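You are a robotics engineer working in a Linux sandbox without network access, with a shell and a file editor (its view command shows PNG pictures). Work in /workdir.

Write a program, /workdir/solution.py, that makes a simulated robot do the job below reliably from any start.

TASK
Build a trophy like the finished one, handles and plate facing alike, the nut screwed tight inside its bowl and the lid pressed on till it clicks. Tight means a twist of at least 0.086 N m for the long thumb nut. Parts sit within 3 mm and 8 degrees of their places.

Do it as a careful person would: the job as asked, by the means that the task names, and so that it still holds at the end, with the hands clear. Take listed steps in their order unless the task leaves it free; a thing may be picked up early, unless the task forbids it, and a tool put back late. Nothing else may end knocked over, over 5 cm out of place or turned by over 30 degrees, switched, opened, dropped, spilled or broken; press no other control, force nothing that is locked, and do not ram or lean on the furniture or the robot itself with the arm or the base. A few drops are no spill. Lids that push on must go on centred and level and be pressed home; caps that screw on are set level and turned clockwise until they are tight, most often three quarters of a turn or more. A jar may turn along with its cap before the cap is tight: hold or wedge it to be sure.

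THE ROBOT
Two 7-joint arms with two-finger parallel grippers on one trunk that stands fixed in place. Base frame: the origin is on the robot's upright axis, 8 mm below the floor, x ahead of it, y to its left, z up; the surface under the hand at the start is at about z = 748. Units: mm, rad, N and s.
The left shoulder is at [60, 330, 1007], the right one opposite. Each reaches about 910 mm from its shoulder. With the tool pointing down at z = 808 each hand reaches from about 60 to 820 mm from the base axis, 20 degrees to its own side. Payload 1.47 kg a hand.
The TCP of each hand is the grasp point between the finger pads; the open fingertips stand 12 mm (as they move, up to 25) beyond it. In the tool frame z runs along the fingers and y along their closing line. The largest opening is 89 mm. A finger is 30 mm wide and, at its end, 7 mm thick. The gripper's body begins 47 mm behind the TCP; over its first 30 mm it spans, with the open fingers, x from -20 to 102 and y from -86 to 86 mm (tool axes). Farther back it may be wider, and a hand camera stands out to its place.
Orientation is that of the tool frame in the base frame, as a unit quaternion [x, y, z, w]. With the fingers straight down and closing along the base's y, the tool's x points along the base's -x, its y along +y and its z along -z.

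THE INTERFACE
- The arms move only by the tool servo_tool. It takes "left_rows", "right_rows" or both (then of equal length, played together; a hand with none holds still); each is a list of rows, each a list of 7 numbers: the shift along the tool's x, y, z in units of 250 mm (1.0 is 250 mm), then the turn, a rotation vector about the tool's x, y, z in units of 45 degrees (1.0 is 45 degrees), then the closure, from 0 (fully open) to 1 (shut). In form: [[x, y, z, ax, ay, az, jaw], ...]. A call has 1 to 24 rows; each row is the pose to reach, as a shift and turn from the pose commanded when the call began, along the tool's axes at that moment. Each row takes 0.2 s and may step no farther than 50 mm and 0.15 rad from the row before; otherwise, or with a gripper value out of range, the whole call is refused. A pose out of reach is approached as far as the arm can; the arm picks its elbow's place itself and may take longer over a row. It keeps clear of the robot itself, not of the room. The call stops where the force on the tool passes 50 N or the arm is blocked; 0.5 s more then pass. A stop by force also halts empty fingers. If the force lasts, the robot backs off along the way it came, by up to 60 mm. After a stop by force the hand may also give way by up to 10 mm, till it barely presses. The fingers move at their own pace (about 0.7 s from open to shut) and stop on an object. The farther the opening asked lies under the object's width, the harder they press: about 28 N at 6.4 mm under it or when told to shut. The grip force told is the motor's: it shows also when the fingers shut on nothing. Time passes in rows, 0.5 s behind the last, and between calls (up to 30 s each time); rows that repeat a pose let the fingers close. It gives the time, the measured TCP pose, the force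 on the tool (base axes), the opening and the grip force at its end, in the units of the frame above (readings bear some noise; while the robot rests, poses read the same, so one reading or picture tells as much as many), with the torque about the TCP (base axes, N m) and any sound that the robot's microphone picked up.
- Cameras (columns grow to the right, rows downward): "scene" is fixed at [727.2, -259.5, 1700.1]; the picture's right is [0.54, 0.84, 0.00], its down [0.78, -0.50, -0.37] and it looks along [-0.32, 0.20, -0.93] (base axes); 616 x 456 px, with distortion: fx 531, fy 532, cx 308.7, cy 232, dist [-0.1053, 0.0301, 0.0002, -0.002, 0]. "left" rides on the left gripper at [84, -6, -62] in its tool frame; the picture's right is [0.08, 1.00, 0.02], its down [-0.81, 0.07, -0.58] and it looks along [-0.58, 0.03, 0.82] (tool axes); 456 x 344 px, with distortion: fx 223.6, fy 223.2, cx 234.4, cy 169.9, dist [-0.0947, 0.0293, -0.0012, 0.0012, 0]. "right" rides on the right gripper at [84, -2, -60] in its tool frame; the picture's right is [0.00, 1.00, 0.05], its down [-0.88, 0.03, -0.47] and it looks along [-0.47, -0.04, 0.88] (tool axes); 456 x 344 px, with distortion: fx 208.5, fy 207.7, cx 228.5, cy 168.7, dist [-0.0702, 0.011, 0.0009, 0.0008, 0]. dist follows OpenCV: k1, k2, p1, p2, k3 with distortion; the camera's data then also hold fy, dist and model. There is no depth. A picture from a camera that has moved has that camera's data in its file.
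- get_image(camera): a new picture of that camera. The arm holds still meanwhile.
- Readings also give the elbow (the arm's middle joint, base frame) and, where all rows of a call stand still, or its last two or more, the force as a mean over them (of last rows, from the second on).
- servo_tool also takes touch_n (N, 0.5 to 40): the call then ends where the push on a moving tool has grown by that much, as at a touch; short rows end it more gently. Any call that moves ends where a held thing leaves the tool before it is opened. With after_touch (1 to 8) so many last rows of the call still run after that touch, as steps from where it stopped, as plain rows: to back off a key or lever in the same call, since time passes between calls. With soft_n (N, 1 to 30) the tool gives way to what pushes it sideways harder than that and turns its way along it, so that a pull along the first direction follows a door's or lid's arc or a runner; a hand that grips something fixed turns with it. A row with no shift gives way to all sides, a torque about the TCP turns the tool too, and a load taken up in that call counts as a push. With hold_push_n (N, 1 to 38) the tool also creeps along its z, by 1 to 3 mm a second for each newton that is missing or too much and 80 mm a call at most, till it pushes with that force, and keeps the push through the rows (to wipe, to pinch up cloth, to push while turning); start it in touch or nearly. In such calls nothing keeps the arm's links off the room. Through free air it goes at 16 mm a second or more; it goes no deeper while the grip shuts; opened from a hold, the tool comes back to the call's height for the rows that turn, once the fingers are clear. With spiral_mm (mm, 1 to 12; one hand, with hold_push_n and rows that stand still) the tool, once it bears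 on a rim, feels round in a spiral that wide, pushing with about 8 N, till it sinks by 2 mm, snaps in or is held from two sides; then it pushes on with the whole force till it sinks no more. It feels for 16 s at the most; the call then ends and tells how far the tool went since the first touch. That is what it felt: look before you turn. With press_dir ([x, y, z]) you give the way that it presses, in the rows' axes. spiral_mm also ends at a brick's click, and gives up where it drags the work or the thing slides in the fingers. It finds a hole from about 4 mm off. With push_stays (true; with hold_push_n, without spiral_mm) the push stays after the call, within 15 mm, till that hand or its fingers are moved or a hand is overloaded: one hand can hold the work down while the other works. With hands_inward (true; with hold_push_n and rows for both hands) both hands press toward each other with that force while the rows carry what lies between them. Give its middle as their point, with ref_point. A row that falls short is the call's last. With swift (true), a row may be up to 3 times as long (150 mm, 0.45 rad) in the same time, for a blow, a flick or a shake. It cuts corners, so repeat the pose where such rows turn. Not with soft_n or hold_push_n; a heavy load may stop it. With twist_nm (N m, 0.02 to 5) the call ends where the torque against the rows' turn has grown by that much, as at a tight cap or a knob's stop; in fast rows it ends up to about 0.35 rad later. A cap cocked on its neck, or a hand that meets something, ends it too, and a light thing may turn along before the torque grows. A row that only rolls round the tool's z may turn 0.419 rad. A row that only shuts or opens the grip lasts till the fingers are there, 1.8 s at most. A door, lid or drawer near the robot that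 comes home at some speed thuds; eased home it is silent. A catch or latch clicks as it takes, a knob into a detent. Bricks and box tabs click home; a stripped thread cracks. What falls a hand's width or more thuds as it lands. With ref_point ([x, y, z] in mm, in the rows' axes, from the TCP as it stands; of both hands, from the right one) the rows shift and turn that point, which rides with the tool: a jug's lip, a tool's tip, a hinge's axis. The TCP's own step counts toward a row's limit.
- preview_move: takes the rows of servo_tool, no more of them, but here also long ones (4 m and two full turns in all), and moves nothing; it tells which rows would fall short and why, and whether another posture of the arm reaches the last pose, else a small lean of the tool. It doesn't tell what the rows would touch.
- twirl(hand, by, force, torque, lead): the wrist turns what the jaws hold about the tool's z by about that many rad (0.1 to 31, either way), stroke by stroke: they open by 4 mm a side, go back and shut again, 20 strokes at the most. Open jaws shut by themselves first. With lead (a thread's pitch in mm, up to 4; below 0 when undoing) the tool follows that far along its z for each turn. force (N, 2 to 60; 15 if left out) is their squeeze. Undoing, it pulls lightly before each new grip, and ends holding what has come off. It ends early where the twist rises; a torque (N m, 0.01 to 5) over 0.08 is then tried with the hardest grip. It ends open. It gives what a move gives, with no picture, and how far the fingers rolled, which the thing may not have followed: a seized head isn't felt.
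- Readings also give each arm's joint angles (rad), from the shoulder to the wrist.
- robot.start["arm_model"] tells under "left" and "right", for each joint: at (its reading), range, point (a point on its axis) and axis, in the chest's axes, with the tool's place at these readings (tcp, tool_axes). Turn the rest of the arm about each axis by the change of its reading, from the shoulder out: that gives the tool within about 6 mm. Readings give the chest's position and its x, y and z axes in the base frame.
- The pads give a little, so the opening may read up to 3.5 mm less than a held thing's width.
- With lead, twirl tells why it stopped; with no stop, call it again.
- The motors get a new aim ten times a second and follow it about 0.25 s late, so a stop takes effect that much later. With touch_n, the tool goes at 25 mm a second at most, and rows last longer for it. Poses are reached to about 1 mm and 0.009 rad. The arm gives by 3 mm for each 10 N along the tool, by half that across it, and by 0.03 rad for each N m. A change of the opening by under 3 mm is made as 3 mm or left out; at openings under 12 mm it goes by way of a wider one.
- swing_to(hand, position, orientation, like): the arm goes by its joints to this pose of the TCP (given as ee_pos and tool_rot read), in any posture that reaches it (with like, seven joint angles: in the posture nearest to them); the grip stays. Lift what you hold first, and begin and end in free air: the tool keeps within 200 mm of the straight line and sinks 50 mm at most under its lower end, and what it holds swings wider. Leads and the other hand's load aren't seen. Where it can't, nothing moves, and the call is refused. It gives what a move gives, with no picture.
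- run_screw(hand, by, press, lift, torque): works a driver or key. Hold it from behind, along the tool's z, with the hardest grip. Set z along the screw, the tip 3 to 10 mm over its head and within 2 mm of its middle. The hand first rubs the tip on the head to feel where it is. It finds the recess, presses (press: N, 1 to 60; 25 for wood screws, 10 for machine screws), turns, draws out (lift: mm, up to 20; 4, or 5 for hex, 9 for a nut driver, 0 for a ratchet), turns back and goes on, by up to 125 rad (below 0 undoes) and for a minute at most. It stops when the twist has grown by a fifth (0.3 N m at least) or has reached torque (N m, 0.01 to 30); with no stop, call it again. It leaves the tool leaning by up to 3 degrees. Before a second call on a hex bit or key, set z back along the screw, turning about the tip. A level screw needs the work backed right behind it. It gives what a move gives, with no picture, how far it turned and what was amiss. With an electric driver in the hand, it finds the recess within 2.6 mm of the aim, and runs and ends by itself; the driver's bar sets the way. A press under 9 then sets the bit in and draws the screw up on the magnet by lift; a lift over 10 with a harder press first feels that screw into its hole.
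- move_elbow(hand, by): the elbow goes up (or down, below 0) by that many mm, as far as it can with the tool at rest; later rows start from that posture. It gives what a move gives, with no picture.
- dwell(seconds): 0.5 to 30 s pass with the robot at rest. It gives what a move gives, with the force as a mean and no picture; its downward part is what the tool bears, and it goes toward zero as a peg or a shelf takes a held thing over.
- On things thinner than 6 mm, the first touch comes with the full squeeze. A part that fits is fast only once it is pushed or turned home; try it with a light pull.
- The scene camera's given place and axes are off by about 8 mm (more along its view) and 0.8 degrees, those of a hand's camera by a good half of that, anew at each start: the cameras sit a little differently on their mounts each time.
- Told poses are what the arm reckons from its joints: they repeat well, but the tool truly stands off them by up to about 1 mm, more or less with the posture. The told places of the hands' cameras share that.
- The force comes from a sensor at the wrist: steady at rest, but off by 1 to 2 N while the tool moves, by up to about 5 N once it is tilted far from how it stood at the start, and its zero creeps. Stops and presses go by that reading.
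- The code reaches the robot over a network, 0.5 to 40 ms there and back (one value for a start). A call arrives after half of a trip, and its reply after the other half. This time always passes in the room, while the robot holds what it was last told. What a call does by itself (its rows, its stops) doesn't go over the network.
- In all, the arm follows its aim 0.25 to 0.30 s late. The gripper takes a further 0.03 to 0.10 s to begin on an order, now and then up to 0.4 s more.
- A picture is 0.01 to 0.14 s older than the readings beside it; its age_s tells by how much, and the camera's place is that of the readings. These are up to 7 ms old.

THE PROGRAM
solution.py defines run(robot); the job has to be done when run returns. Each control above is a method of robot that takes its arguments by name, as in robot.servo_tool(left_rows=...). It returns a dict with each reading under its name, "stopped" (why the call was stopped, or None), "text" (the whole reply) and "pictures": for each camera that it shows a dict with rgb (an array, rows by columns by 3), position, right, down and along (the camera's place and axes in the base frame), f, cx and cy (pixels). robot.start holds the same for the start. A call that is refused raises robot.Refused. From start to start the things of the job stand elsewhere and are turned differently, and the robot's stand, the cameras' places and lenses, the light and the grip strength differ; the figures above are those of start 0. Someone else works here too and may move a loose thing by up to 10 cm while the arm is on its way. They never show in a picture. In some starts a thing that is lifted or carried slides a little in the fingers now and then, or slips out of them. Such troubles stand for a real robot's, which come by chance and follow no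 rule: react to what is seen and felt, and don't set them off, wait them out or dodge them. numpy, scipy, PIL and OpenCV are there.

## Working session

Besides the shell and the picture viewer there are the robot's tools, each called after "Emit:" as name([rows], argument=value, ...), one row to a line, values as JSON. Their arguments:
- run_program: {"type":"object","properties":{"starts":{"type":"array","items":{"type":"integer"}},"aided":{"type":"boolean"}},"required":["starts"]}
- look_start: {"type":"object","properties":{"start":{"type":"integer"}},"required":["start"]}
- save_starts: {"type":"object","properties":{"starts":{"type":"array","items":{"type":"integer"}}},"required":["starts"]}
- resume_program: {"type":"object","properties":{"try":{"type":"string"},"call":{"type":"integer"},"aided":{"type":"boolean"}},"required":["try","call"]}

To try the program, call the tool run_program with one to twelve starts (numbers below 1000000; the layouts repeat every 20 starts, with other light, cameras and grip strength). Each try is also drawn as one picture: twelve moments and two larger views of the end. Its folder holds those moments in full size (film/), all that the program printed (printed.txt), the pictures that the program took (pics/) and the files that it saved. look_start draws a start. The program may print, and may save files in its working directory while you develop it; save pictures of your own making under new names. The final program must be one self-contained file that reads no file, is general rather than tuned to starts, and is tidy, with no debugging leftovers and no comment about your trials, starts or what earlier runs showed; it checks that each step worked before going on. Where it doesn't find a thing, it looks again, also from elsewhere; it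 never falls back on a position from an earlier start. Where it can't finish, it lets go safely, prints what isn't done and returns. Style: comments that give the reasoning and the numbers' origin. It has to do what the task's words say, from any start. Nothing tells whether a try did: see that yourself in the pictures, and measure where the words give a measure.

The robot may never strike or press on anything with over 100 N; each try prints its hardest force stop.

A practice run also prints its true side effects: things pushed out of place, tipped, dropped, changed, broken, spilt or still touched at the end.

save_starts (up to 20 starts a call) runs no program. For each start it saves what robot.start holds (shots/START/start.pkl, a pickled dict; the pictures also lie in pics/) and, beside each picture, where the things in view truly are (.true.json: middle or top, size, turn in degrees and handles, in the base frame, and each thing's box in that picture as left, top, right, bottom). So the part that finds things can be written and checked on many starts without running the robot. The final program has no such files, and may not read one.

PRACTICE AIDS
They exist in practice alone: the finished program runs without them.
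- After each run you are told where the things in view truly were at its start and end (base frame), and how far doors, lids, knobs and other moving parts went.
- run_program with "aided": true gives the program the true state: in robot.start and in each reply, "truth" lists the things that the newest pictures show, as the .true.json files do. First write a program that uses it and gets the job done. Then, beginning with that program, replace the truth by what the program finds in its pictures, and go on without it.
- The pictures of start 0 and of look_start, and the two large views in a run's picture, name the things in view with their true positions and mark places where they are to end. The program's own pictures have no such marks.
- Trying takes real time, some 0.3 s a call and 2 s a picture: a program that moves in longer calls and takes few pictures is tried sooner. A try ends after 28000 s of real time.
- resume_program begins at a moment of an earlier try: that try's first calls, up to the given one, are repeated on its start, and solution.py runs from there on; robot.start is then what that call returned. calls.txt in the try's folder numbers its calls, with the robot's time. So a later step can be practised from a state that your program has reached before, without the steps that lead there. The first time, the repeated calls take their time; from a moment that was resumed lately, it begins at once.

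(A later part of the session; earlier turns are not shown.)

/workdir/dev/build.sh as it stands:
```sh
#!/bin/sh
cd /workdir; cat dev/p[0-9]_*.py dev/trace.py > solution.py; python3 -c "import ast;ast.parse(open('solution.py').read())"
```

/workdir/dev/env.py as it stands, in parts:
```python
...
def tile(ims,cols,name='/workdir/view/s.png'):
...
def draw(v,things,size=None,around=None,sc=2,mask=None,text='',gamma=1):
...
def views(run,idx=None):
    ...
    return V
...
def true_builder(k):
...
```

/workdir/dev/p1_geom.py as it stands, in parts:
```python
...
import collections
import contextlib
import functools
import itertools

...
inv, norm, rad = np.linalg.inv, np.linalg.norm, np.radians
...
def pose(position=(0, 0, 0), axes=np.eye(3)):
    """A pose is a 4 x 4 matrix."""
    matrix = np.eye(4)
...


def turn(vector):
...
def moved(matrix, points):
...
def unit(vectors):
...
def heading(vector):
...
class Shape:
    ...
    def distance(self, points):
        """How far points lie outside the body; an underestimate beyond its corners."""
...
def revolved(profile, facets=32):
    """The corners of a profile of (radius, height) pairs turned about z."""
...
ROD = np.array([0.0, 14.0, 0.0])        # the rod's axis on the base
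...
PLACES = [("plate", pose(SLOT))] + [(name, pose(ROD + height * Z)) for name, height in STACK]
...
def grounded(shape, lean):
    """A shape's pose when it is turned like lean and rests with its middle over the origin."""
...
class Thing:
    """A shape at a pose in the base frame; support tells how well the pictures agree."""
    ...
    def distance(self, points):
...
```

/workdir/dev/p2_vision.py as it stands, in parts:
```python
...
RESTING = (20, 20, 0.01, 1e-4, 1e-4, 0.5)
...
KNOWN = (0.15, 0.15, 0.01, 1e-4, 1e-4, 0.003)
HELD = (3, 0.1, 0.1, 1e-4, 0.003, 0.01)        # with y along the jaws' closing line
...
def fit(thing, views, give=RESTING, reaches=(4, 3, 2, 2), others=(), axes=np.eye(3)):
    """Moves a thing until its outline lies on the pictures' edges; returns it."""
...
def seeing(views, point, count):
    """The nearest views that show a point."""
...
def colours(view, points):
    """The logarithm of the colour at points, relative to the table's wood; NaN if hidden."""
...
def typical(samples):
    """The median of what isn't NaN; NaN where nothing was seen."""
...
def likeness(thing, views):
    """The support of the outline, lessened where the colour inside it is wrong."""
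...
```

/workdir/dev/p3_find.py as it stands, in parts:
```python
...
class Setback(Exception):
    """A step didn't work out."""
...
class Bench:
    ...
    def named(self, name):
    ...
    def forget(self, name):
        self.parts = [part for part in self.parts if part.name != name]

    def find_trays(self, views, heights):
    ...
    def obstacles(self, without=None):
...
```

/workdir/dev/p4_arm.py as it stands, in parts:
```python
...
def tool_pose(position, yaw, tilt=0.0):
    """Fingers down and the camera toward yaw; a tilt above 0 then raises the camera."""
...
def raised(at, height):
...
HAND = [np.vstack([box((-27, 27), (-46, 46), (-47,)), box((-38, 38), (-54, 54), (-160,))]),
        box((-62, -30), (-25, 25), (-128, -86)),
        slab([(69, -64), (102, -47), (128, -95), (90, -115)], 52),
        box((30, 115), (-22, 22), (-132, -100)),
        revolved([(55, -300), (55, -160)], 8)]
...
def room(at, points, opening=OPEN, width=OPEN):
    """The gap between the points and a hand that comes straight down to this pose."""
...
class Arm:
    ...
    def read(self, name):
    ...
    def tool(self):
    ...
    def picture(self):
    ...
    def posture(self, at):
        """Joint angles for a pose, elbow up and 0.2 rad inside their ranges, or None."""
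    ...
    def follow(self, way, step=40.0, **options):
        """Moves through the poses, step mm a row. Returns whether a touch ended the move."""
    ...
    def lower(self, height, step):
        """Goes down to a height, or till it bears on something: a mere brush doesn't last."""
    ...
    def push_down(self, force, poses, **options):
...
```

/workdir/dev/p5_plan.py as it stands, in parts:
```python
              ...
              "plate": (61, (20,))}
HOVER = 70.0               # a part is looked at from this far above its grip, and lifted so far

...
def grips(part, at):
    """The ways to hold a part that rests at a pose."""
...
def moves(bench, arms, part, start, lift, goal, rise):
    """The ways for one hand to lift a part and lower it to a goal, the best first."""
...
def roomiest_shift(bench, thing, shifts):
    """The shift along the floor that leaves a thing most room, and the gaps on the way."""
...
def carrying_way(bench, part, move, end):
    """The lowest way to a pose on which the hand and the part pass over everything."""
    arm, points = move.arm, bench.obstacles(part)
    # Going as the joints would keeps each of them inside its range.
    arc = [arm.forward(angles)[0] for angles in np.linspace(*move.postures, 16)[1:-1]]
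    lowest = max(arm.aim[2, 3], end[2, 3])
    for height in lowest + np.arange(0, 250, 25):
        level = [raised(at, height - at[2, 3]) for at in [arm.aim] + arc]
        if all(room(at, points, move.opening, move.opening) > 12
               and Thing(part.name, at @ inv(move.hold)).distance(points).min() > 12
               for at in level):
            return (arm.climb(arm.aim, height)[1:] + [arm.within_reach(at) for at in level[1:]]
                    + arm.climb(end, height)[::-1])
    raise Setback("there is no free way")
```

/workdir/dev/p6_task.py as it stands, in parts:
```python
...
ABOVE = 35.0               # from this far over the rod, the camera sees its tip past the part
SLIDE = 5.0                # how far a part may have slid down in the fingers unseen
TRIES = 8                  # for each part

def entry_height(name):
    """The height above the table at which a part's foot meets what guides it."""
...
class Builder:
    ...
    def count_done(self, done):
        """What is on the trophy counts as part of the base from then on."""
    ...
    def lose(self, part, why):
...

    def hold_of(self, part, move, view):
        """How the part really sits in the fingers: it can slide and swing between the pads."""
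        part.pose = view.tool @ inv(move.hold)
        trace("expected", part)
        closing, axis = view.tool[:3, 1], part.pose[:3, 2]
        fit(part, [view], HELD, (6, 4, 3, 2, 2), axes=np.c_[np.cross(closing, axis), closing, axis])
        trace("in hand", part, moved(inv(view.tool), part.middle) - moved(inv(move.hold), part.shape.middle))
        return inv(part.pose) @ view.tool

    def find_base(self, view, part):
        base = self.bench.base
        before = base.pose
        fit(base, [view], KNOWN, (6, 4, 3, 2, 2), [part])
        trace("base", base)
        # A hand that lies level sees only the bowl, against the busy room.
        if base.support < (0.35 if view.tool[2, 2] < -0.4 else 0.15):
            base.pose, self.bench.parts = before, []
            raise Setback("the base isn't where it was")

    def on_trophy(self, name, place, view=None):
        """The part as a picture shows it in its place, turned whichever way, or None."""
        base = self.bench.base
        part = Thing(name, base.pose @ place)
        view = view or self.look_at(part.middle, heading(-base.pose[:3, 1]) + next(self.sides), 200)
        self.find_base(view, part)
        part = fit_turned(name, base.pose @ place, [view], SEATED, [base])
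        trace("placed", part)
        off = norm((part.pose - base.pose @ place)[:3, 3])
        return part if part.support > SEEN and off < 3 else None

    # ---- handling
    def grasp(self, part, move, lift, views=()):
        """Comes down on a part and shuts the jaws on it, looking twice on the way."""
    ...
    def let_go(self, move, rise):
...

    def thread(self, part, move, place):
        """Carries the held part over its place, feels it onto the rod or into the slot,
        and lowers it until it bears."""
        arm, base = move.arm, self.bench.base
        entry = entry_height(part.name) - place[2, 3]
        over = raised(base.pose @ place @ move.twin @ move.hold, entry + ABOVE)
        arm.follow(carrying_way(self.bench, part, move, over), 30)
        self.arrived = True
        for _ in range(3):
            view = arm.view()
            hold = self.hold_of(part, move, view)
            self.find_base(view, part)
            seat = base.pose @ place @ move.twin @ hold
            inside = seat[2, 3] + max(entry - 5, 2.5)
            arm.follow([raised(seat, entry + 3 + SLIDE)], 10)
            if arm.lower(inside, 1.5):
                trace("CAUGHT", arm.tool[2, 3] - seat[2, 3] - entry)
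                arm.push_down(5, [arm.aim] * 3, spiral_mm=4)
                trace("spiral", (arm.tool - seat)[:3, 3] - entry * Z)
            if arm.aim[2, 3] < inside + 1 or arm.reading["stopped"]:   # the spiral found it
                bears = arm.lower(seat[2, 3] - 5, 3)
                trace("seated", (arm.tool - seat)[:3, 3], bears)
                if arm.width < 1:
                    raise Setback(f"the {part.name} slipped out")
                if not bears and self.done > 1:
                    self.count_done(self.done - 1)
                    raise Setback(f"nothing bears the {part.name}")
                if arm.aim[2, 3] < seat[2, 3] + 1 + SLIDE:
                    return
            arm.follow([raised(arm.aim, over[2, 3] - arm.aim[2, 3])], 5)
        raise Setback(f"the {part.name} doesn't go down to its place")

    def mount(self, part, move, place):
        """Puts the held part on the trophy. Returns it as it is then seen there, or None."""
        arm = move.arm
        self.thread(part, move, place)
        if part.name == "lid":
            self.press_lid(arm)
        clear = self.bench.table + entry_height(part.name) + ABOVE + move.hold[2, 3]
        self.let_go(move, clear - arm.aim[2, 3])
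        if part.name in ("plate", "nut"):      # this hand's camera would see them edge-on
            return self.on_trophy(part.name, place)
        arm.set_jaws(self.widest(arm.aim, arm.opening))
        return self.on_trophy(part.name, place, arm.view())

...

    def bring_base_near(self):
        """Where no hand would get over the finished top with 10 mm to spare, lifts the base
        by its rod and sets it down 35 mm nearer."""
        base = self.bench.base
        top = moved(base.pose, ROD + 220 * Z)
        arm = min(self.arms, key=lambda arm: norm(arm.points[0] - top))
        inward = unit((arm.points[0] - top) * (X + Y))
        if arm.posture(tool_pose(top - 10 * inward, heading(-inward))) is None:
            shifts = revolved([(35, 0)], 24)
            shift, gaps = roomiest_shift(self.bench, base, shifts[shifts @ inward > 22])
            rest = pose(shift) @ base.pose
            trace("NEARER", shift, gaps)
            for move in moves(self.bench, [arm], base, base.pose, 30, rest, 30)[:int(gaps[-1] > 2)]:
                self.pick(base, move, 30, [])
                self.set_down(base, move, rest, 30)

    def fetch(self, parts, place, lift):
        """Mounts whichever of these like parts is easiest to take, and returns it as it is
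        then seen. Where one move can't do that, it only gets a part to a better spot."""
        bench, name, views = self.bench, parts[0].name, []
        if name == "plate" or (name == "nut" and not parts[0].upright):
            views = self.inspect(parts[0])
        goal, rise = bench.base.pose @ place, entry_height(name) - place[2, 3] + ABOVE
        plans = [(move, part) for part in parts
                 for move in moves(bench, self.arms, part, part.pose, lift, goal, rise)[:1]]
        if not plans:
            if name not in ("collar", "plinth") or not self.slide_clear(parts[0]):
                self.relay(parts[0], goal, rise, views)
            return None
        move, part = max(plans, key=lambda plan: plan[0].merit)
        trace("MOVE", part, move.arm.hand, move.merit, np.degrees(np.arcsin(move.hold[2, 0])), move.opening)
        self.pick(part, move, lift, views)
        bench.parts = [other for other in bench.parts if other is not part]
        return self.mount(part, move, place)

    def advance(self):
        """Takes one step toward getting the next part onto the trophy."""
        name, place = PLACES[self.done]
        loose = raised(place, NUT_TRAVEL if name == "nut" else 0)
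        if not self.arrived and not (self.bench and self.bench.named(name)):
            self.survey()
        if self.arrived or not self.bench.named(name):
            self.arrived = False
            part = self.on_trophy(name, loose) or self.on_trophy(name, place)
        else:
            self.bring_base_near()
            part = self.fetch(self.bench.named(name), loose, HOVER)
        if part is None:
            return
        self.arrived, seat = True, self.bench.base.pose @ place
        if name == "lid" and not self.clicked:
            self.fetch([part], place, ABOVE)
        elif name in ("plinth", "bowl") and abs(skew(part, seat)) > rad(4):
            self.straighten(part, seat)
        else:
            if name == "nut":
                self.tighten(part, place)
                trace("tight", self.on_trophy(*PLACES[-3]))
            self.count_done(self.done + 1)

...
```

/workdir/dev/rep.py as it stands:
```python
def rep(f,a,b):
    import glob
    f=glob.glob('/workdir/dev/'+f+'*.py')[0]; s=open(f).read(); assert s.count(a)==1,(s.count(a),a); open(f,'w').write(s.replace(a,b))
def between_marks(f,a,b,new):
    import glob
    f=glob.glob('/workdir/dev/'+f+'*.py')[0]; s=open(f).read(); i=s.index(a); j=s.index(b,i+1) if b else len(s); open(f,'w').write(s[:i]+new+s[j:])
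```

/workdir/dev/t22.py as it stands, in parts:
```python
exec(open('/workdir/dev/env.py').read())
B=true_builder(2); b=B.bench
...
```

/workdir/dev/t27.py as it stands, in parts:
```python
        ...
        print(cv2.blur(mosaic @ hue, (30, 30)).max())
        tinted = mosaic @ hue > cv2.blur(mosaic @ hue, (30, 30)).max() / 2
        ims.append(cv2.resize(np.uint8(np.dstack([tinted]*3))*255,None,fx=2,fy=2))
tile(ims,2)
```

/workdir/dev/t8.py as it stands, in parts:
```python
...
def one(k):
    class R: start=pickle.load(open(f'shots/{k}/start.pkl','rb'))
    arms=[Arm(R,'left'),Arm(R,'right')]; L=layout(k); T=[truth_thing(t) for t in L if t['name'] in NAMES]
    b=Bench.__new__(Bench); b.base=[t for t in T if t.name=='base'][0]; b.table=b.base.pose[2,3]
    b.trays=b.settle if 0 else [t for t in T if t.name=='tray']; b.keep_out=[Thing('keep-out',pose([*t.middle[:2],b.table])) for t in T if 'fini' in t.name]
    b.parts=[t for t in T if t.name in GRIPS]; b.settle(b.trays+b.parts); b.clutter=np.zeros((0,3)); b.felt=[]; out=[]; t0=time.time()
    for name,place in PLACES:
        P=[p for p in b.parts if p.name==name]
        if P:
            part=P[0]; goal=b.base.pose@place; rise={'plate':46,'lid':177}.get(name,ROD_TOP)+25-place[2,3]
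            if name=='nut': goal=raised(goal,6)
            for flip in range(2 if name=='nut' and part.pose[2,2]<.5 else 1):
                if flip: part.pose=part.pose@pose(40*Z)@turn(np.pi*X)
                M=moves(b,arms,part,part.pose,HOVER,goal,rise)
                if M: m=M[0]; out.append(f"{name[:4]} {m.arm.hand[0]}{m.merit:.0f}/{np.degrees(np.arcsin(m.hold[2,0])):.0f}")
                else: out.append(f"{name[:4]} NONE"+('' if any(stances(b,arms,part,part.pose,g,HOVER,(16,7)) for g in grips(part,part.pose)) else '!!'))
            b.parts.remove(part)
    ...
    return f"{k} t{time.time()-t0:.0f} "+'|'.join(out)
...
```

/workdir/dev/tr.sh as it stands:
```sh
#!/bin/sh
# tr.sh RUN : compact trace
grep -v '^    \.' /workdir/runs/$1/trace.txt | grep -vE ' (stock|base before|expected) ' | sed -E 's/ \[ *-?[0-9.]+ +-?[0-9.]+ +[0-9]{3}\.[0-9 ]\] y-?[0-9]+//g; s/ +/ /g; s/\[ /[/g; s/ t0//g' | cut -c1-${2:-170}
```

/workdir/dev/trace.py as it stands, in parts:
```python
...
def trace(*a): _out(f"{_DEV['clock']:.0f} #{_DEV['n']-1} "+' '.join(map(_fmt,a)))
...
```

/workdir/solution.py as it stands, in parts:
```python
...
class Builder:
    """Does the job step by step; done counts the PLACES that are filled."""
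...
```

View /workdir/view/s.png

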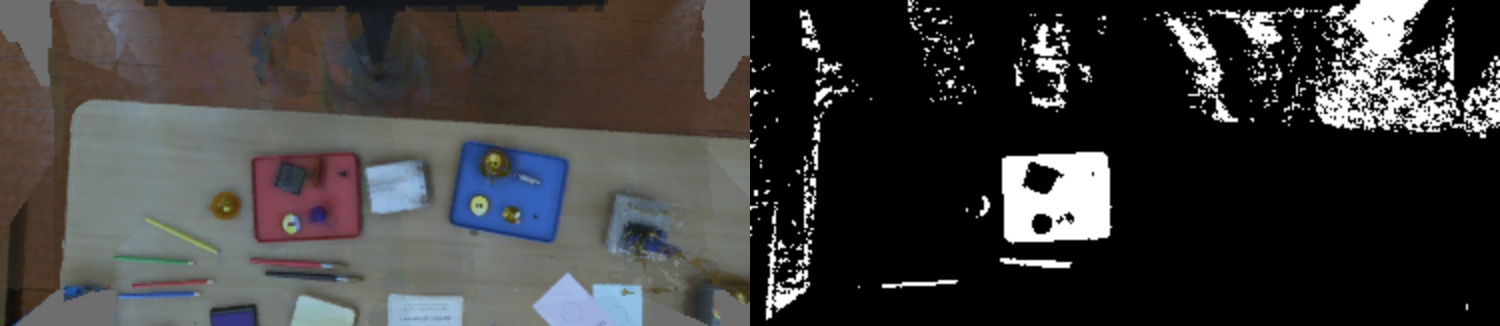

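```bash
cd /workdir && cat > /tmp/e.py <<'E'
import sys; sys.path.insert(0,'/workdir/dev')
from rep import *
rep('p3','''            tinted = mosaic @ hue > cv2.blur(mosaic @ hue, (30, 30)).max() / 2
            patches = cv2.connectedComponents(np.uint8(tinted))[1]
            patch = spots[patches == 1 + np.bincount(patches.ravel())[1:].argmax()]
''','''            tint = mosaic @ hue - cv2.blur(mosaic @ hue, (30, 30)).max() / 2
            patches = cv2.connectedComponents(np.uint8(tint > 0))[1]
            patch = spots[patches == np.bincount(patches.ravel(), tint.ravel()).argmax()]
''')
rep('p3','''        self.parts = [part for part in self.parts if part.name != name]
''','''        """Without the base, nothing else is trusted either."""
        self.parts = [part for part in self.parts if name not in (part.name, "base")]
''')
rep('p5','''.distance(points).min() > 12
''','''.distance(points).min() > 10 + SLIDE
''')
rep('p5','''HOVER = 70.0  ''','''SLIDE = 10.0               # how far a part may slide down in the fingers unseen
HOVER = 70.0  ''')
rep('p6','''SLIDE = 5.0                # how far a part may have slid down in the fingers unseen
''','')
between_marks('p6','    def hold_of(','    def on_trophy(','''    def hold_of(self, part, move, view):
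        """How the part really sits in the fingers. One picture hardly tells a slide from a
        shift aside, so it takes the least of both that explains the picture."""
        gripped, ratings = view.tool @ inv(move.hold), {}
        trace("expected", Thing(part.name, gripped))
        closing, axis = view.tool[:3, 1], gripped[:3, 2]
        for slide in np.arange(1.5 * SLIDE):
            slid = raised(gripped, -slide)
            probe = fit(Thing(part.name, slid), [view], HELD, (4, 3, 2, 2), [self.bench.base],
                        np.c_[np.cross(closing, axis), closing, axis])
            shift = norm((probe.pose - slid)[:2, 3])
            ratings[probe] = probe.support - 0.07 * shift - 0.05 * (slide > 0)
        part.pose = max(ratings, key=ratings.get).pose
        trace("in hand", max(ratings, key=ratings.get), (part.pose - gripped)[:3, 3])
        return inv(part.pose) @ view.tool

    def find_base(self, view, part):
        """Refines the base's pose, or takes a new one if it has clearly been pushed."""
        base = self.bench.base
        pushed = fit(copy.copy(base), [view], RESTING, (8, 6, 6, 4, 3, 2, 2), [part])
        probe = fit(copy.copy(base), [view], KNOWN, (6, 4, 3, 2, 2), [part])
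        level = view.tool[2, 2] > -0.4         # such a hand sees only the bowl, against the room
        if pushed.support > probe.support + 0.08 and not level:
            probe = pushed
        trace("base", probe, "PUSHED" * (probe is pushed))
        if probe.support < (0.15 if level else 0.35):
            self.lose(base, "isn't where it was")
        base.pose = probe.pose

''')
between_marks('p6','    def thread(','    def mount(','''    def thread(self, part, move, place):
        """Carries the held part over its place, feels it onto the rod or into the slot,
        and lowers it until it bears."""
        arm, base = move.arm, self.bench.base
        entry = entry_height(part.name) - place[2, 3]
        seat = base.pose @ place @ move.twin @ move.hold
        lowest = seat[2, 3]                    # after a slide the hand ends higher
        arm.follow(carrying_way(self.bench, part, move, raised(seat, entry + ABOVE)), 30)
        self.arrived = True
        for _ in range(3):
            view = arm.view()
            hold = self.hold_of(part, move, view)
            self.find_base(view, part)
            seat = base.pose @ place @ move.twin @ hold
            arm.follow([raised(seat, entry + SLIDE)], 10)
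            if not arm.lower(lowest + max(entry - 5, 2.5), 1.5) or self.feel_in(arm, seat):
                bears = arm.lower(lowest - 5, 3)
                trace("seated", (arm.tool - seat)[:3, 3], bears)
                if arm.width < 1:
                    raise Setback(f"the {part.name} slipped out")
                if not bears and self.done > 1:
                    self.count_done(self.done - 1)
                    raise Setback(f"nothing bears the {part.name}")
                if arm.aim[2, 3] < seat[2, 3] + SLIDE:
                    return
            arm.follow([raised(arm.aim, lowest + entry + ABOVE - arm.aim[2, 3])], 5)
        raise Setback(f"the {part.name} doesn't go down to its place")

    @staticmethod
    def feel_in(arm, seat):
        """After an early touch, finds the way in by a spiral; returns whether the part is in.
        One that has slid in the fingers may be in already, and then can't go sideways."""
        touch, eased = arm.aim[2, 3], raised(arm.aim, 1.5)
        trace("CAUGHT", touch - seat[2, 3])
        if touch < seat[2, 3] + SLIDE:
            arm.follow([eased])
            inside = arm.follow([eased @ pose(5 * Y)], 0.5, touch_n=3)
            trace("sideways", inside, (arm.tool - eased)[:3, 3], arm.read("ft_force"))
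            arm.follow([eased])
            if inside:
                return True
        arm.push_down(5, [arm.aim] * 3, spiral_mm=4)
        trace("spiral", (arm.tool - seat)[:3, 3])
        return arm.aim[2, 3] < touch - 2

''')
between_marks('p6','    def bring_base_near(','    def fetch(','''    def bring_base_near(self):
        """Where no hand would get over the finished top with 10 mm to spare, takes the base
        by its rod and moves it 35 mm nearer, barely off the table."""
        base = self.bench.base
        top = moved(base.pose, ROD + 220 * Z)
        arm = min(self.arms, key=lambda arm: norm(arm.points[0] - top))
        inward = unit((arm.points[0] - top) * (X + Y))
        if arm.posture(tool_pose(top - 10 * inward, heading(-inward))) is not None:
            return
        shifts = revolved([(35, 0)], 24)
        shift, gaps = roomiest_shift(self.bench, base, shifts[shifts @ inward > 22])
        rest = pose(shift) @ base.pose
        found = moves(self.bench, [arm], base, base.pose, 30, rest, 30)
        trace("NEARER", shift, gaps, len(found))
        if found and gaps[-1] > 2:
            self.grasp(base, found[0], 30)
            arm.follow([raised(arm.aim, 4), pose(shift + 4 * Z) @ arm.aim], 3)
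            arm.lower(arm.aim[2, 3] - 6, 1.5)
            base.pose = rest
            self.let_go(found[0], 30)

''')
rep('p6','''            self.bring_base_near()
            part =''','''            if name not in ("nut", "lid"):     # till then the rod's tip stands free
                self.bring_base_near()
            part =''')
rep('p1','import contextlib\n','import contextlib\nimport copy\n')
E
python3 /tmp/e.py && sh dev/build.sh && python3 dev/t22.py
```

```text
plate [-0.   19.72 35.  ] tilt 0 90 low 68 -27 33 [2, 0, 1]
plate [-0.   22.9  39.83] tilt -15 75 low 43 2 62 [1, 0, 1]
plate [-0.   24.6  44.12] tilt -35 55 low 6 43 103 [0, 0, 0]
plate [-0.   23.85 45.44] tilt -50 40 low -23 64 124 [0, 0, 0]
plate [-0.   19.72 35.  ] tilt -0 -90 low 68 -93 -33 [1, 0, 0]
plate [-0.   22.9  39.83] tilt 15 -75 low 63 -59 1 [1, 0, 0]
plate [-0.   24.6  44.12] tilt 35 -55 low 49 -12 48 [0, 0, 0]
plate [-0.   23.85 45.44] tilt 50 -40 low 33 16 76 [0, 0, 0]
plate [  0.   -19.72  35.  ] tilt -0 90 low 68 -27 33 [1, 0, 1]
plate [ -0.   -22.9   39.83] tilt -15 75 low 43 2 62 [0, 0, 2]
plate [ -0.   -24.6   44.12] tilt -35 55 low 6 43 103 [0, 0, 2]
plate [ -0.   -23.85  45.44] tilt -50 40 low -23 64 124 [0, 0, 2]
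plate [  0.   -19.72  35.  ] tilt 0 -90 low 68 -93 -33 [2, 0, 0]
plate [  0.   -22.9   39.83] tilt 15 -75 low 63 -59 1 [2, 0, 0]
plate [  0.   -24.6   44.12] tilt 35 -55 low 49 -12 48 [0, 0, 2]
plate [  0.   -23.85  45.44] tilt 50 -40 low 33 16 76 [0, 0, 2]
stem [  0.     0.   -12.49] tilt 0 79 low 83 -26 -252 [2, 0, 0]
stem [  7.57   0.   -11.29] tilt 18 97 low 72 -80 -254 [2, 0, 0]
stem [14.04  0.   -8.06] tilt 35 114 low 55 -168 -225 [2, 0, 0]
stem [ -6.34   0.   -11.65] tilt -15 64 low 55 7 -256 [2, 0, 0]
```

```bash
cd /workdir && cat > /tmp/t.py <<'E'
exec(open('/workdir/dev/env.py').read())
B=true_builder(2); b=B.bench
print(b.table,b.base.pose,PLACES[0][1],b.base.pose@PLACES[0][1])
part=b.named('plate')[0]
print(grounded(part.shape,turn(0*X)))
part.pose=pose((620,50,b.table))@turn(1*Z)@grounded(part.shape,turn(rad(90*X)))
print(part.pose, b.base.middle,[t.middle for t in b.trays])
for g in grips(part,part.pose):
    tool=part.pose@g.hold
    print([room(tool,b.obstacles(part),w,61) for w in (68,77)],[a.posture(tool) is not None for a in B.arms], moved(b.base.pose@PLACES[0][1]@g.hold,np.vstack(HAND))[:,2].min()-b.table)
E
python3 /tmp/t.py
```

```text
743.65 [[  0.97   0.24   0.   471.  ]
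 [ -0.24   0.97   0.    63.  ]
 [  0.     0.     1.   773.65]
 [  0.     0.     0.     1.  ]] [[  1.   0.   0.   0.]
 [  0.   1.   0. -43.]
 [  0.   0.   1.  30.]
 [  0.   0.   0.   1.]] [[  0.97   0.24   0.   460.6 ]
 [ -0.24   0.97   0.    21.28]
 [  0.     0.     1.   803.65]
 [  0.     0.     0.     1.  ]]
[[1. 0. 0. 0.]
 [0. 1. 0. 0.]
 [0. 0. 1. 0.]
 [0. 0. 0. 1.]]
[[  0.54  -0.     0.84 606.54]
 [  0.84   0.    -0.54  58.64]
 [  0.     1.     0.   745.15]
 [  0.     0.     0.     1.  ]] [471.  63. 848.] [array([ 499. , -127. ,  750.9]), array([390. , 258. , 750.9])]
[np.float32(30.0), np.float32(30.0)] [True, True] 33.0
[np.float32(30.0), np.float32(30.0)] [True, True] 62.19770737264298
[np.float32(30.0), np.float32(30.0)] [False, False] 102.65664479948032
[np.float32(30.0), np.float32(30.0)] [False, False] 124.08924018447192
[np.float32(14.488998), np.float32(14.488998)] [False, True] -33.0
[np.float32(30.0), np.float32(30.0)] [False, True] 0.7759742434870986
[np.float32(30.0), np.float32(30.0)] [False, False] 47.52108201022986
[np.float32(30.0), np.float32(30.0)] [False, False] 75.88016945798154
```

```bash
cd /workdir && sed -i "s/if t.name in GRIPS\]/if t.name in DISTINCT]/" dev/env.py dev/t8.py && cat > dev/f_slide.py <<'E'

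# ---- fault injection: slides and aiming errors
_F=dict(rng=None)
_grasp,_hold=Builder.grasp,Builder.hold_of
def _g(self,part,move,lift,views=()):
    if _F['rng'] is None: _F['rng']=np.random.default_rng(int(self.bench.table*1000))
    mode=_F['mode']=_F['rng'].integers(4) if not self.arrived and part.name!='base' else -1
    s={'lid':6,'plate':6,'nut':6,'plinth':6,'bowl':7,'column':4}.get(part.name,0)*(mode in (0,1,3))
    trace('FAULT',part.name,['slide seen','slide unseen','aim off','unseen and off','none'][mode],s)
    _grasp(self,part,move._replace(hold=pose(s*Z)@move.hold),lift,views)
def _h(self,part,move,view):
    h=_hold(self,part,move,view)
    if _F['mode'] in (1,3): h[2,3]=move.hold[2,3]
    if _F['mode'] in (2,3): a=_F['rng'].uniform(0,7); h[:2,3]+=2.2*np.array([np.cos(a),np.sin(a)])
    _F['mode']=0
    return h
Builder.grasp,Builder.hold_of=_g,_h
E
sh dev/build.sh && cat dev/f_slide.py >> solution.py
```

```text
(no output)
```

Emit:
run_program(starts=[58,47,22,24,28], aided=true)

```text
start 58: the program ran to its end; ended at 1142 s after 503 calls; force stops 0; side effects: none; picture: runs/019_start58/film.png
truly, at the start (base frame, mm): marble trophy base middle [696.0, -94.0, 817.0], turned -59.0 degrees; trophy plate middle [502.0, -249.0, 762.0], turned -82.0 degrees; trophy plinth middle [497.0, -341.0, 753.0], turned 11.0 degrees; trophy collar middle [587.0, -351.0, 750.0], turned 92.0 degrees; trophy column middle [574.0, -218.0, 767.0], turned 178.0 degrees; trophy collar middle [656.0, 10.0, 750.0], turned -73.0 degrees; trophy stem middle [671.0, 114.0, 758.0], turned -34.0 degrees; trophy bowl middle [582.0, 62.0, 764.0], turned 114.0 degrees; long thumb nut middle [566.0, -477.0, 750.0], turned 120.0 degrees;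 star lid middle [585.0, 145.0, 777.0], turned -63.0 degrees; blue trophy parts tray middle [622.0, 101.0, 749.0], turned 75.0 degrees; red trophy parts tray middle [538.0, -274.0, 751.0], turned 92.0 degrees; paint brush middle [695.0, -357.0, 748.0], turned 83.0 degrees; finished trophy middle [709.0, 302.0, 851.0], turned -33.0 degrees
truly, at the end (base frame, mm): marble trophy base middle [685.0, -106.0, 817.0], turned -54.0 degrees; trophy plate middle [651.0, -130.0, 788.0], turned -54.0 degrees; trophy plinth middle [696.0, -98.0, 779.0], turned -144.0 degrees; trophy collar middle [695.0, -98.0, 790.0], turned 0.0 degrees; trophy column middle [695.0, -98.0, 815.0], turned 88.0 degrees; trophy collar middle [696.0, -98.0, 840.0], turned -5.0 degrees; trophy stem middle [697.0, -97.0, 856.0], turned -70.0 degrees; trophy bowl middle [696.0, -97.0, 886.0], turned 126.0 degrees; star lid middle [696.0, -97.0, 929.0], turned 126.0 degrees
Setback with the plate: the base isn't where it was
Setback with the plate: the base isn't where it was
Setback with the column: nothing bears the collar
The trophy is built: the nut is tight and the lid has clicked.
clock 1142 real 1569 pics 114

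start 47: the program ran to its end; ended at 792 s after 338 calls; force stops 0; side effects: none; picture: runs/019_start47/film.png
truly, at the start (base frame, mm): marble trophy base middle [568.0, 40.0, 813.0], turned -172.0 degrees; trophy plate middle [543.0, -117.0, 759.0], turned 172.0 degrees; trophy plinth middle [554.0, -172.0, 750.0], turned 71.0 degrees; trophy collar middle [645.0, -170.0, 747.0], turned 164.0 degrees; trophy column middle [626.0, -114.0, 764.0], turned 177.0 degrees; trophy collar middle [608.0, 207.0, 747.0], turned 176.0 degrees; trophy stem middle [627.0, 270.0, 755.0], turned -150.0 degrees; trophy bowl middle [525.0, 233.0, 761.0], turned 161.0 degrees; long thumb nut middle [556.0, 303.0, 751.0], turned 69.0 degrees; star lid middle [610.0, -301.0, 770.0], turned 24.0 degrees; red trophy parts tray middle [592.0, -140.0, 748.0], turned 93.0 degrees; blue trophy parts tray middle [581.0, 264.0, 746.0], turned 80.0 degrees; paint brush middle [726.0, -155.0, 745.0], turned 86.0 degrees; paint brush middle [751.0, -123.0, 745.0], turned 86.0 degrees
truly, at the end (base frame, mm): marble trophy base middle [568.0, 40.0, 813.0], turned -172.0 degrees; trophy plate middle [562.0, 81.0, 785.0], turned -172.0 degrees; trophy plinth middle [569.0, 26.0, 776.0], turned 8.0 degrees; trophy collar middle [570.0, 26.0, 787.0], turned -85.0 degrees; trophy stem middle [570.0, 26.0, 853.0], turned 47.0 degrees; trophy bowl middle [570.0, 25.0, 883.0], turned -172.0 degrees; long thumb nut middle [570.0, 26.0, 896.0], turned 43.0 degrees; star lid middle [570.0, 25.0, 925.0], turned 8.0 degrees
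truly, parts that move: sharpener crank turns from 0 (shut) to 360 (open) degrees: -0 at the start, -0 to -0 on the way, -0 at the end
Setback with the plate: stopped in row 4 (left hand): the held thing left the tool; the commanded pose is now the measured one
The trophy is built: the nut is tight and the lid has clicked.
clock 792 real 1170 pics 71

start 22: the program ran to its end; ended at 742 s after 324 calls; force stops 0; side effects: none; picture: runs/019_start22/film.png
truly, at the start (base frame, mm): marble trophy base middle [471.0, 63.0, 811.0], turned -14.0 degrees; trophy plate middle [550.0, -146.0, 757.0], turned 159.0 degrees; trophy plinth middle [520.0, -60.0, 748.0], turned 112.0 degrees; trophy collar middle [433.0, -104.0, 745.0], turned 148.0 degrees; trophy column middle [478.0, -148.0, 762.0], turned -103.0 degrees; trophy collar middle [328.0, 307.0, 745.0], turned -75.0 degrees; trophy stem middle [343.0, 235.0, 753.0], turned -14.0 degrees; trophy bowl middle [414.0, 288.0, 759.0], turned 147.0 degrees; long thumb nut middle [379.0, 194.0, 749.0], turned 56.0 degrees; star lid middle [539.0, -295.0, 767.0], turned 101.0 degrees; red trophy parts tray middle [499.0, -127.0, 746.0], turned -74.0 degrees; paint brush middle [632.0, -88.0, 742.0], turned 119.0 degrees; blue trophy parts tray middle [390.0, 258.0, 744.0], turned -81.0 degrees; paint brush middle [698.0, -136.0, 742.0], turned 110.0 degrees; finished trophy middle [443.0, 509.0, 846.0], turned -93.0 degrees
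truly, at the end (base frame, mm): marble trophy base middle [472.0, 63.0, 811.0], turned -14.0 degrees; trophy plate middle [462.0, 22.0, 783.0], turned -14.0 degrees; trophy plinth middle [475.0, 77.0, 774.0], turned -14.0 degrees; trophy collar middle [475.0, 76.0, 785.0], turned 18.0 degrees; trophy column middle [475.0, 77.0, 810.0], turned 132.0 degrees; trophy collar middle [475.0, 77.0, 835.0], turned -100.0 degrees; trophy stem middle [475.0, 77.0, 851.0], turned -19.0 degrees; trophy bowl middle [475.0, 77.0, 881.0], turned -15.0 degrees; long thumb nut middle [475.0, 77.0, 894.0], turned -58.0 degrees; star lid middle [475.0, 77.0, 923.0], turned -14.0 degrees; finished trophy middle [443.0, 509.0, 846.0], turned -93.0 degrees
truly, parts that move: glue gun stand switch turns from -12 (shut) to 12 (open) degrees: -12 at the start, -12 to -12 on the way, -12 at the end
The trophy is built: the nut is tight and the lid has clicked.
clock 742 real 1131 pics 61

start 24: the program ran to its end; ended at 678 s after 284 calls; force stops 0; side effects: none; picture: runs/019_start24/film.png
truly, at the start (base frame, mm): marble trophy base middle [423.0, 71.0, 808.0], turned -130.0 degrees; trophy plate middle [480.0, -185.0, 754.0], turned 14.0 degrees; trophy plinth middle [489.0, -108.0, 745.0], turned 25.0 degrees; trophy collar middle [403.0, -84.0, 742.0], turned -95.0 degrees; trophy column middle [392.0, -183.0, 759.0], turned -162.0 degrees; trophy collar middle [418.0, 365.0, 742.0], turned 161.0 degrees; trophy stem middle [399.0, 294.0, 750.0], turned -82.0 degrees; trophy bowl middle [488.0, 351.0, 756.0], turned 9.0 degrees; long thumb nut middle [439.0, -283.0, 742.0], turned 11.0 degrees; star lid middle [459.0, 269.0, 769.0], turned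 84.0 degrees; blue trophy parts tray middle [444.0, 309.0, 741.0], turned -104.0 degrees; red trophy parts tray middle [458.0, -133.0, 743.0], turned -95.0 degrees; award card middle [718.0, 116.0, 736.0], turned -88.0 degrees; award card middle [718.0, 116.0, 735.0], turned -90.0 degrees; award card middle [718.0, 116.0, 734.0], turned -92.0 degrees; paint brush middle [603.0, -123.0, 740.0], turned 91.0 degrees
truly, at the end (base frame, mm): marble trophy base middle [423.0, 71.0, 808.0], turned -130.0 degrees; trophy plate middle [383.0, 102.0, 780.0], turned -128.0 degrees; trophy plinth middle [489.0, -108.0, 745.0], turned 25.0 degrees; trophy collar middle [403.0, -84.0, 742.0], turned -95.0 degrees; trophy column middle [392.0, -183.0, 759.0], turned -162.0 degrees; trophy collar middle [418.0, 365.0, 742.0], turned 161.0 degrees; trophy stem middle [399.0, 294.0, 750.0], turned -82.0 degrees; trophy bowl middle [488.0, 351.0, 756.0], turned 9.0 degrees; long thumb nut middle [439.0, -283.0, 742.0], turned 11.0 degrees; star lid middle [459.0, 269.0, 769.0], turned 84.0 degrees; finished trophy middle [539.0, 541.0, 843.0], turned -94.0 degrees; blue trophy parts tray middle [444.0, 309.0, 741.0], turned -104.0 degrees; blunt pencil middle [550.0, -441.0, 738.0], turned 41.0 degrees
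truly, parts that move: glue gun stand switch turns from -12 (shut) to 12 (open) degrees: -12 at the start, -12 to -12 on the way, -12 at the end; sharpener crank turns from 0 (shut) to 360 (open) degrees: -0 at the start, -0 to -0 on the way, -0 at the end; shavings drawer slides from 0 (shut) to 60 (open) mm: 0 at the start, 0 to 0 on the way, 0 at the end
Setback with the plate: the plate isn't where it was
Setback with the plate: the plate isn't where it was
Not done, still to be fitted: plate, plinth, collar, column, collar, stem, bowl, nut, lid
clock 678 real 884 pics 106

start 28: the program ran to its end; ended at 654 s after 274 calls; force stops 0; side effects: none; picture: runs/019_start28/film.png
truly, at the start (base frame, mm): marble trophy base middle [545.0, -130.0, 808.0], turned 159.0 degrees; trophy plate middle [555.0, 18.0, 754.0], turned -165.0 degrees; trophy plinth middle [551.0, 128.0, 745.0], turned 72.0 degrees; trophy collar middle [477.0, 132.0, 742.0], turned 94.0 degrees; trophy column middle [455.0, 67.0, 759.0], turned -116.0 degrees; trophy collar middle [399.0, -243.0, 742.0], turned 140.0 degrees; trophy stem middle [374.0, -316.0, 750.0], turned -71.0 degrees; trophy bowl middle [473.0, -240.0, 756.0], turned -141.0 degrees; long thumb nut middle [427.0, -372.0, 746.0], turned 180.0 degrees; star lid middle [419.0, -479.0, 764.0], turned 175.0 degrees; blue trophy parts tray middle [426.0, -303.0, 741.0], turned -97.0 degrees; red trophy parts tray middle [517.0, 85.0, 743.0], turned -102.0 degrees; paint brush middle [568.0, -373.0, 739.0], turned 91.0 degrees; finished trophy middle [574.0, 284.0, 843.0], turned -130.0 degrees; paint brush middle [603.0, -362.0, 739.0], turned 82.0 degrees; wooden door plaque middle [700.0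, -332.0, 740.0], turned 94.0 degrees
truly, at the end (base frame, mm): marble trophy base middle [545.0, -130.0, 808.0], turned 159.0 degrees; trophy plate middle [555.0, 18.0, 754.0], turned -165.0 degrees; trophy plinth middle [551.0, 128.0, 745.0], turned 72.0 degrees; trophy collar middle [477.0, 132.0, 742.0], turned 94.0 degrees; trophy column middle [455.0, 67.0, 759.0], turned -116.0 degrees; trophy collar middle [399.0, -243.0, 742.0], turned 140.0 degrees; trophy stem middle [374.0, -316.0, 750.0], turned -71.0 degrees; trophy bowl middle [473.0, -240.0, 756.0], turned -141.0 degrees; long thumb nut middle [427.0, -372.0, 746.0], turned 180.0 degrees; star lid middle [419.0, -479.0, 764.0], turned 175.0 degrees; blunt pencil middle [500.0, -609.0, 738.0], turned 53.0 degrees; blue trophy parts tray middle [426.0, -303.0, 741.0], turned -97.0 degrees
truly, parts that move: glue gun stand switch turns from -12 (shut) to 12 (open) degrees: -12 at the start, -12 to -12 on the way, -12 at the end
Not done, still to be fitted: plate, plinth, collar, column, collar, stem, bowl, nut, lid
clock 654 real 876 pics 112
```

```bash
cd /workdir && for r in 24 28; do echo == $r; sh dev/tr.sh 019_start$r 130 | grep -vE 'gripped|base <' | head -$([ $r = 24 ] && echo 30 || echo 4); grep 'stock plate' runs/019_start$r/trace.txt | cut -c1-200| head -4; done; echo; sh dev/tr.sh 019_start58 130 | head -30
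```

```text
== 24
41 #11 SURVEY 734.48 <tray 0.66> <tray 0.61> <base 0.60 E[0.2 0.4 0.8] dy-0>
83 #13 confirm <plate 0.66 E[0.7 -0.3 0.5] dy-0>
83 #13 inspect [11.5 1.1] <plate 0.70 E[0.8 -0.6 0.5] dy-0>
83 #13 MOVE <plate 0.70 E[0.8 -0.6 0.5] dy-0> left 17.01 0.00 19
83 #13 FAULT plate unseen and off 6
92 #14 confirm <plate 0.32 E[-47.3 -10.5 0.5] dy-1>
97 #15 confirm <plate 0.49 E[-0.9 0.4 0.5] dy-0>
111 #16 in hand <plate 0.71 E[-0.2 -0.2 1.3] dy-0> [0.1 0.1 -9. ]
115 #16 CAUGHT 23.54
128 #16 spiral [-5.5 1.9 9.6]
129 #16 seated [-5.4 1.7 9.5] True
142 #17 placed <plate 0.33 E[7.6 -3.6 0.5] t1 dy15>
147 #18 placed <plate 0.28 E[8.2 -3.9 0.5] t1 dy15>
153 #19 placed <plate 0.24 E[8.6 -4.3 0.5] t1 dy14>
192 #31 SURVEY 734.48 <tray 0.59> <tray 0.59> <base 0.58 E[0.2 -0. 0.8] dy0>
229 #32 placed <plate 0.33 E[7.6 -3.7 0.5] t1 dy20>
233 #33 placed <plate 0.29 E[8.1 -3.9 0.5] t1 dy15>
274 #45 SURVEY 734.48 <tray 0.63> <tray 0.61> <base 0.60 E[0.1 -0.1 0.8] dy0>
321 #47 confirm <plate 0.31 t90 E[331.6 -167.2 -44. ] t1 dy133>
321 #47 inspect [0.5 0.5] <plate 0.44 t90 E[331.7 -167.3 -44. ] t1 dy136>
321 #47 MOVE <plate 0.44 t90 E[331.7 -167.3 -44. ] t1 dy136> right 6.72 75.00 77
321 #47 FAULT plate unseen and off 6
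330 #48 confirm <plate 0.24 t90 E[329.6 -168.7 -44. ] t1 dy130>
330 #48 SETBACK the plate isn't where it was
372 #60 SURVEY 734.48 <tray 0.64> <tray 0.60> <base 0.62 E[0.2 -0. 0.8] dy0>
406 #61 placed <plate 0.22 E[7.5 -4.2 0.5] t1 dy20>
411 #62 placed <plate 0.31 E[8.4 -3.9 0.5] t1 dy15>
454 #74 SURVEY 734.48 <tray 0.60> <tray 0.59> <base 0.59 E[0.2 0.1 0.8] dy0>
491 #75 placed <plate 0.26 E[5.8 -4.1 0.5] t1 dy169>
500 #76 placed <plate 0.19 E[6.5 -3.5 0.5] t1 dy14>
41 #11 stock plate <plate 0.61 [ 480.1 -183.   757.5] y14 t0 E[0.1 2.  3.5] t0 dy0> <plate 0.26 [242.6 -64.2 753.5] y90 t0 E[-237.4  120.8   -0.5] t0 dy76>
192 #31 stock plate <plate 0.26 [662.4 466.8 736. ] y-188 t90 E[279.4 364.8 -44. ] t1 dy-60> <plate 0.26 [647.7 481.1 736. ] y-200 t90 E[264.7 379.1 -44. ] t1 dy-72>
274 #45 stock plate <plate 0.44 [715.3 -62.3 736. ] y-176 t90 E[ 332.3 -164.3  -44. ] t1 dy-48> <plate 0.27 [647.3 480.8 736. ] y-208 t90 E[264.3 378.8 -44. ] t1 dy-80>
372 #60 stock plate <plate 0.32 [679.2  71.6 736. ] y-79 t90 E[296.2 -30.4 -44. ] t1 dy49> <plate 0.28 [647.5 480.9 736. ] y-210 t90 E[264.5 378.9 -44. ] t1 dy-82>
== 28
45 #11 SURVEY 733.59 <tray 0.69 E[91.5 387.9 -0.2] dy-4> <tray 0.67 E[0.1 0.5 -0.2] dy0> <base 0.64 E[0.2 0.7 -0.1] dy0>
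80 #12 placed <plate 0.09 E[5.5 -107. 25.6] dy128>
86 #13 placed <plate 0.13 E[6.2 -107.8 25.6] dy-0>
126 #25 SURVEY 733.59 <tray 0.62 E[90.4 386.8 -1.2] dy-4> <tray 0.64 E[-0.8 0.3 -1.2] dy-0> <base 0.71 E[-0.1 0.6 -0.1] dy0>
45 #11 stock plate <plate 0.24 [ 658.9 -444.   752.5] y12 t0 E[ 103.9 -462.    -1.5] t0 dy177> <plate 0.18 [ 635.3 -478.9  752.5] y-257 t0 E[  80.3 -496.9   -1.5] t0 dy-92>
126 #25 stock plate <plate 0.30 [ 685.8 -160.7  735.1] y-49 t90 E[ 130.8 -178.7  -18.9] t0 dy116> <plate 0.25 [710.6 135.3 735.1] y38 t90 E[155.6 117.3 -18.9] t0 dy-157>
203 #39 stock plate <plate 0.31 [701.2 -72.  735.1] y-10 t90 E[146.2 -90.  -18.9] t0 dy155> <plate 0.30 [719.4 249.1 735.1] y-252 t90 E[164.4 231.1 -18.9] t0 dy-87>
286 #53 stock plate <plate 0.31 [717.4 -60.3 735.1] y23 t90 E[162.4 -78.3 -18.9] t0 dy-172> <plate 0.30 [701.1 -72.  735.1] y-12 t90 E[146.1 -90.  -18.9] t0 dy153>

44 #11 SURVEY 742.00 <tray 0.73 E[0.8 0.6 -1.7] dy0> <tray 0.69 E[84.2 375.2 -1.7] dy-17> <base 0.56 E[-0.4 -0.1 -0.7] dy-0>
44 #11 NEARER [-17.5 -30.3 0. ] [30. 30. 30. 30. 27.8 21.7] 5
44 #11 FAULT base none 0
81 #12 confirm <base 0.28 E[-15.1 21.7 -0.7] dy0>
81 #12 SETBACK the base isn't where it was
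124 #24 SURVEY 742.00 <tray 0.74 E[0.6 -0.3 -2.7] dy0> <tray 0.60 E[85. 375.2 -2.7] dy-17> <base 0.24 E[-0.5 -0.8 -0.7] dy0>
124 #24 NEARER [-33.8 9.1 0. ] [30. 30. 30. 30. 30. 30.] 3
124 #24 FAULT base none 0
158 #25 confirm <base 0.73 E[-0.3 -0. -0.7] dy0>
161 #26 confirm <base 0.70 E[-0.7 -0.1 -0.7] dy0>
162 #26 gripped 5.90 20.7
187 #28 confirm <plate 0.77 E[-0.3 -0.8 0. ] dy179>
187 #28 inspect [1.2 6.9] <plate 0.67 E[-0.3 -0.8 0. ] dy-1>
187 #28 MOVE <plate 0.67 E[-0.3 -0.8 0. ] dy-1> right 17.69 0.00 19
187 #28 FAULT plate slide seen 6
196 #29 confirm <plate 0.65 E[0. -0.9 0. ] dy0>
202 #30 confirm <plate 0.74 E[-0.1 -0.1 0. ] dy-0>
203 #30 gripped 2.20 17.4
209 #31 in hand <plate 0.81 E[0.4 -1. 2. ] t1 dy-0> [0.1 -0.1 -4. ]
209 #31 base <base 0.29 E[-4.4 -2. -0.7] dy-2> 
209 #31 SETBACK the base isn't where it was
232 #32 base <base 0.71 E[-1.1 -0.6 -0.7] dy0> PUSHED
232 #32 placed <plate 0.19 E[146.4 116. 26. ] dy101>
238 #33 base <base 0.70 E[-0.7 -0.6 -0.7] dy0> 
238 #33 placed <plate 0.16 E[147.8 116.8 26. ] dy-161>
279 #45 SURVEY 742.00 <tray 0.71 E[1.3 0.6 -2.7] dy0> <tray 0.66 E[83.5 375.1 -2.7] dy-16> <base 0.66 E[-0.2 -0.3 -0.7] dy0>
322 #47 confirm <plate 0.75 E[-1.3 -0.3 0. ] dy179>
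322 #47 inspect [1.2 6.6] <plate 0.68 E[-1.3 -0.3 0. ] dy-1>
322 #47 MOVE <plate 0.68 E[-1.3 -0.3 0. ] dy-1> right 17.67 0.00 19
322 #47 FAULT plate slide unseen 6
```

```bash
cd /workdir && cat > dev/t28.py <<'E'
"t28.py RUN name first : a part's true outline in the 12 survey views"
exec(open('/workdir/dev/env.py').read())
run,name,first=sys.argv[1],sys.argv[2],int(sys.argv[3])
V=list(views(run,range(first,first+12)).values()); t=[x for v in V for x in v.truth if x.name==name][0]
S=seeing(V,t.middle,12); p=fit(Thing(name,t.pose),S[:8]); print(p.support,likeness(p,S[:8]),p.middle-t.middle)
ins=(p.corners+p.middle)/2; print(typical(np.vstack([colours(v,ins) for v in S[:8]])))
tile([draw(v,[t],size=300,around=np.vstack([t.corners+15,t.corners-15]),text=f'{V.index(v)} {fit(Thing(name,p.pose),[v],KNOWN).support:.2f}') for v in S],5)
E
python3 dev/t28.py 019_start28 plate 0
```

```text
0.5434328763068578 0.5434328763068578 [-0.21 -0.42  0.  ]
[-0.38 -0.72 -0.98]
```

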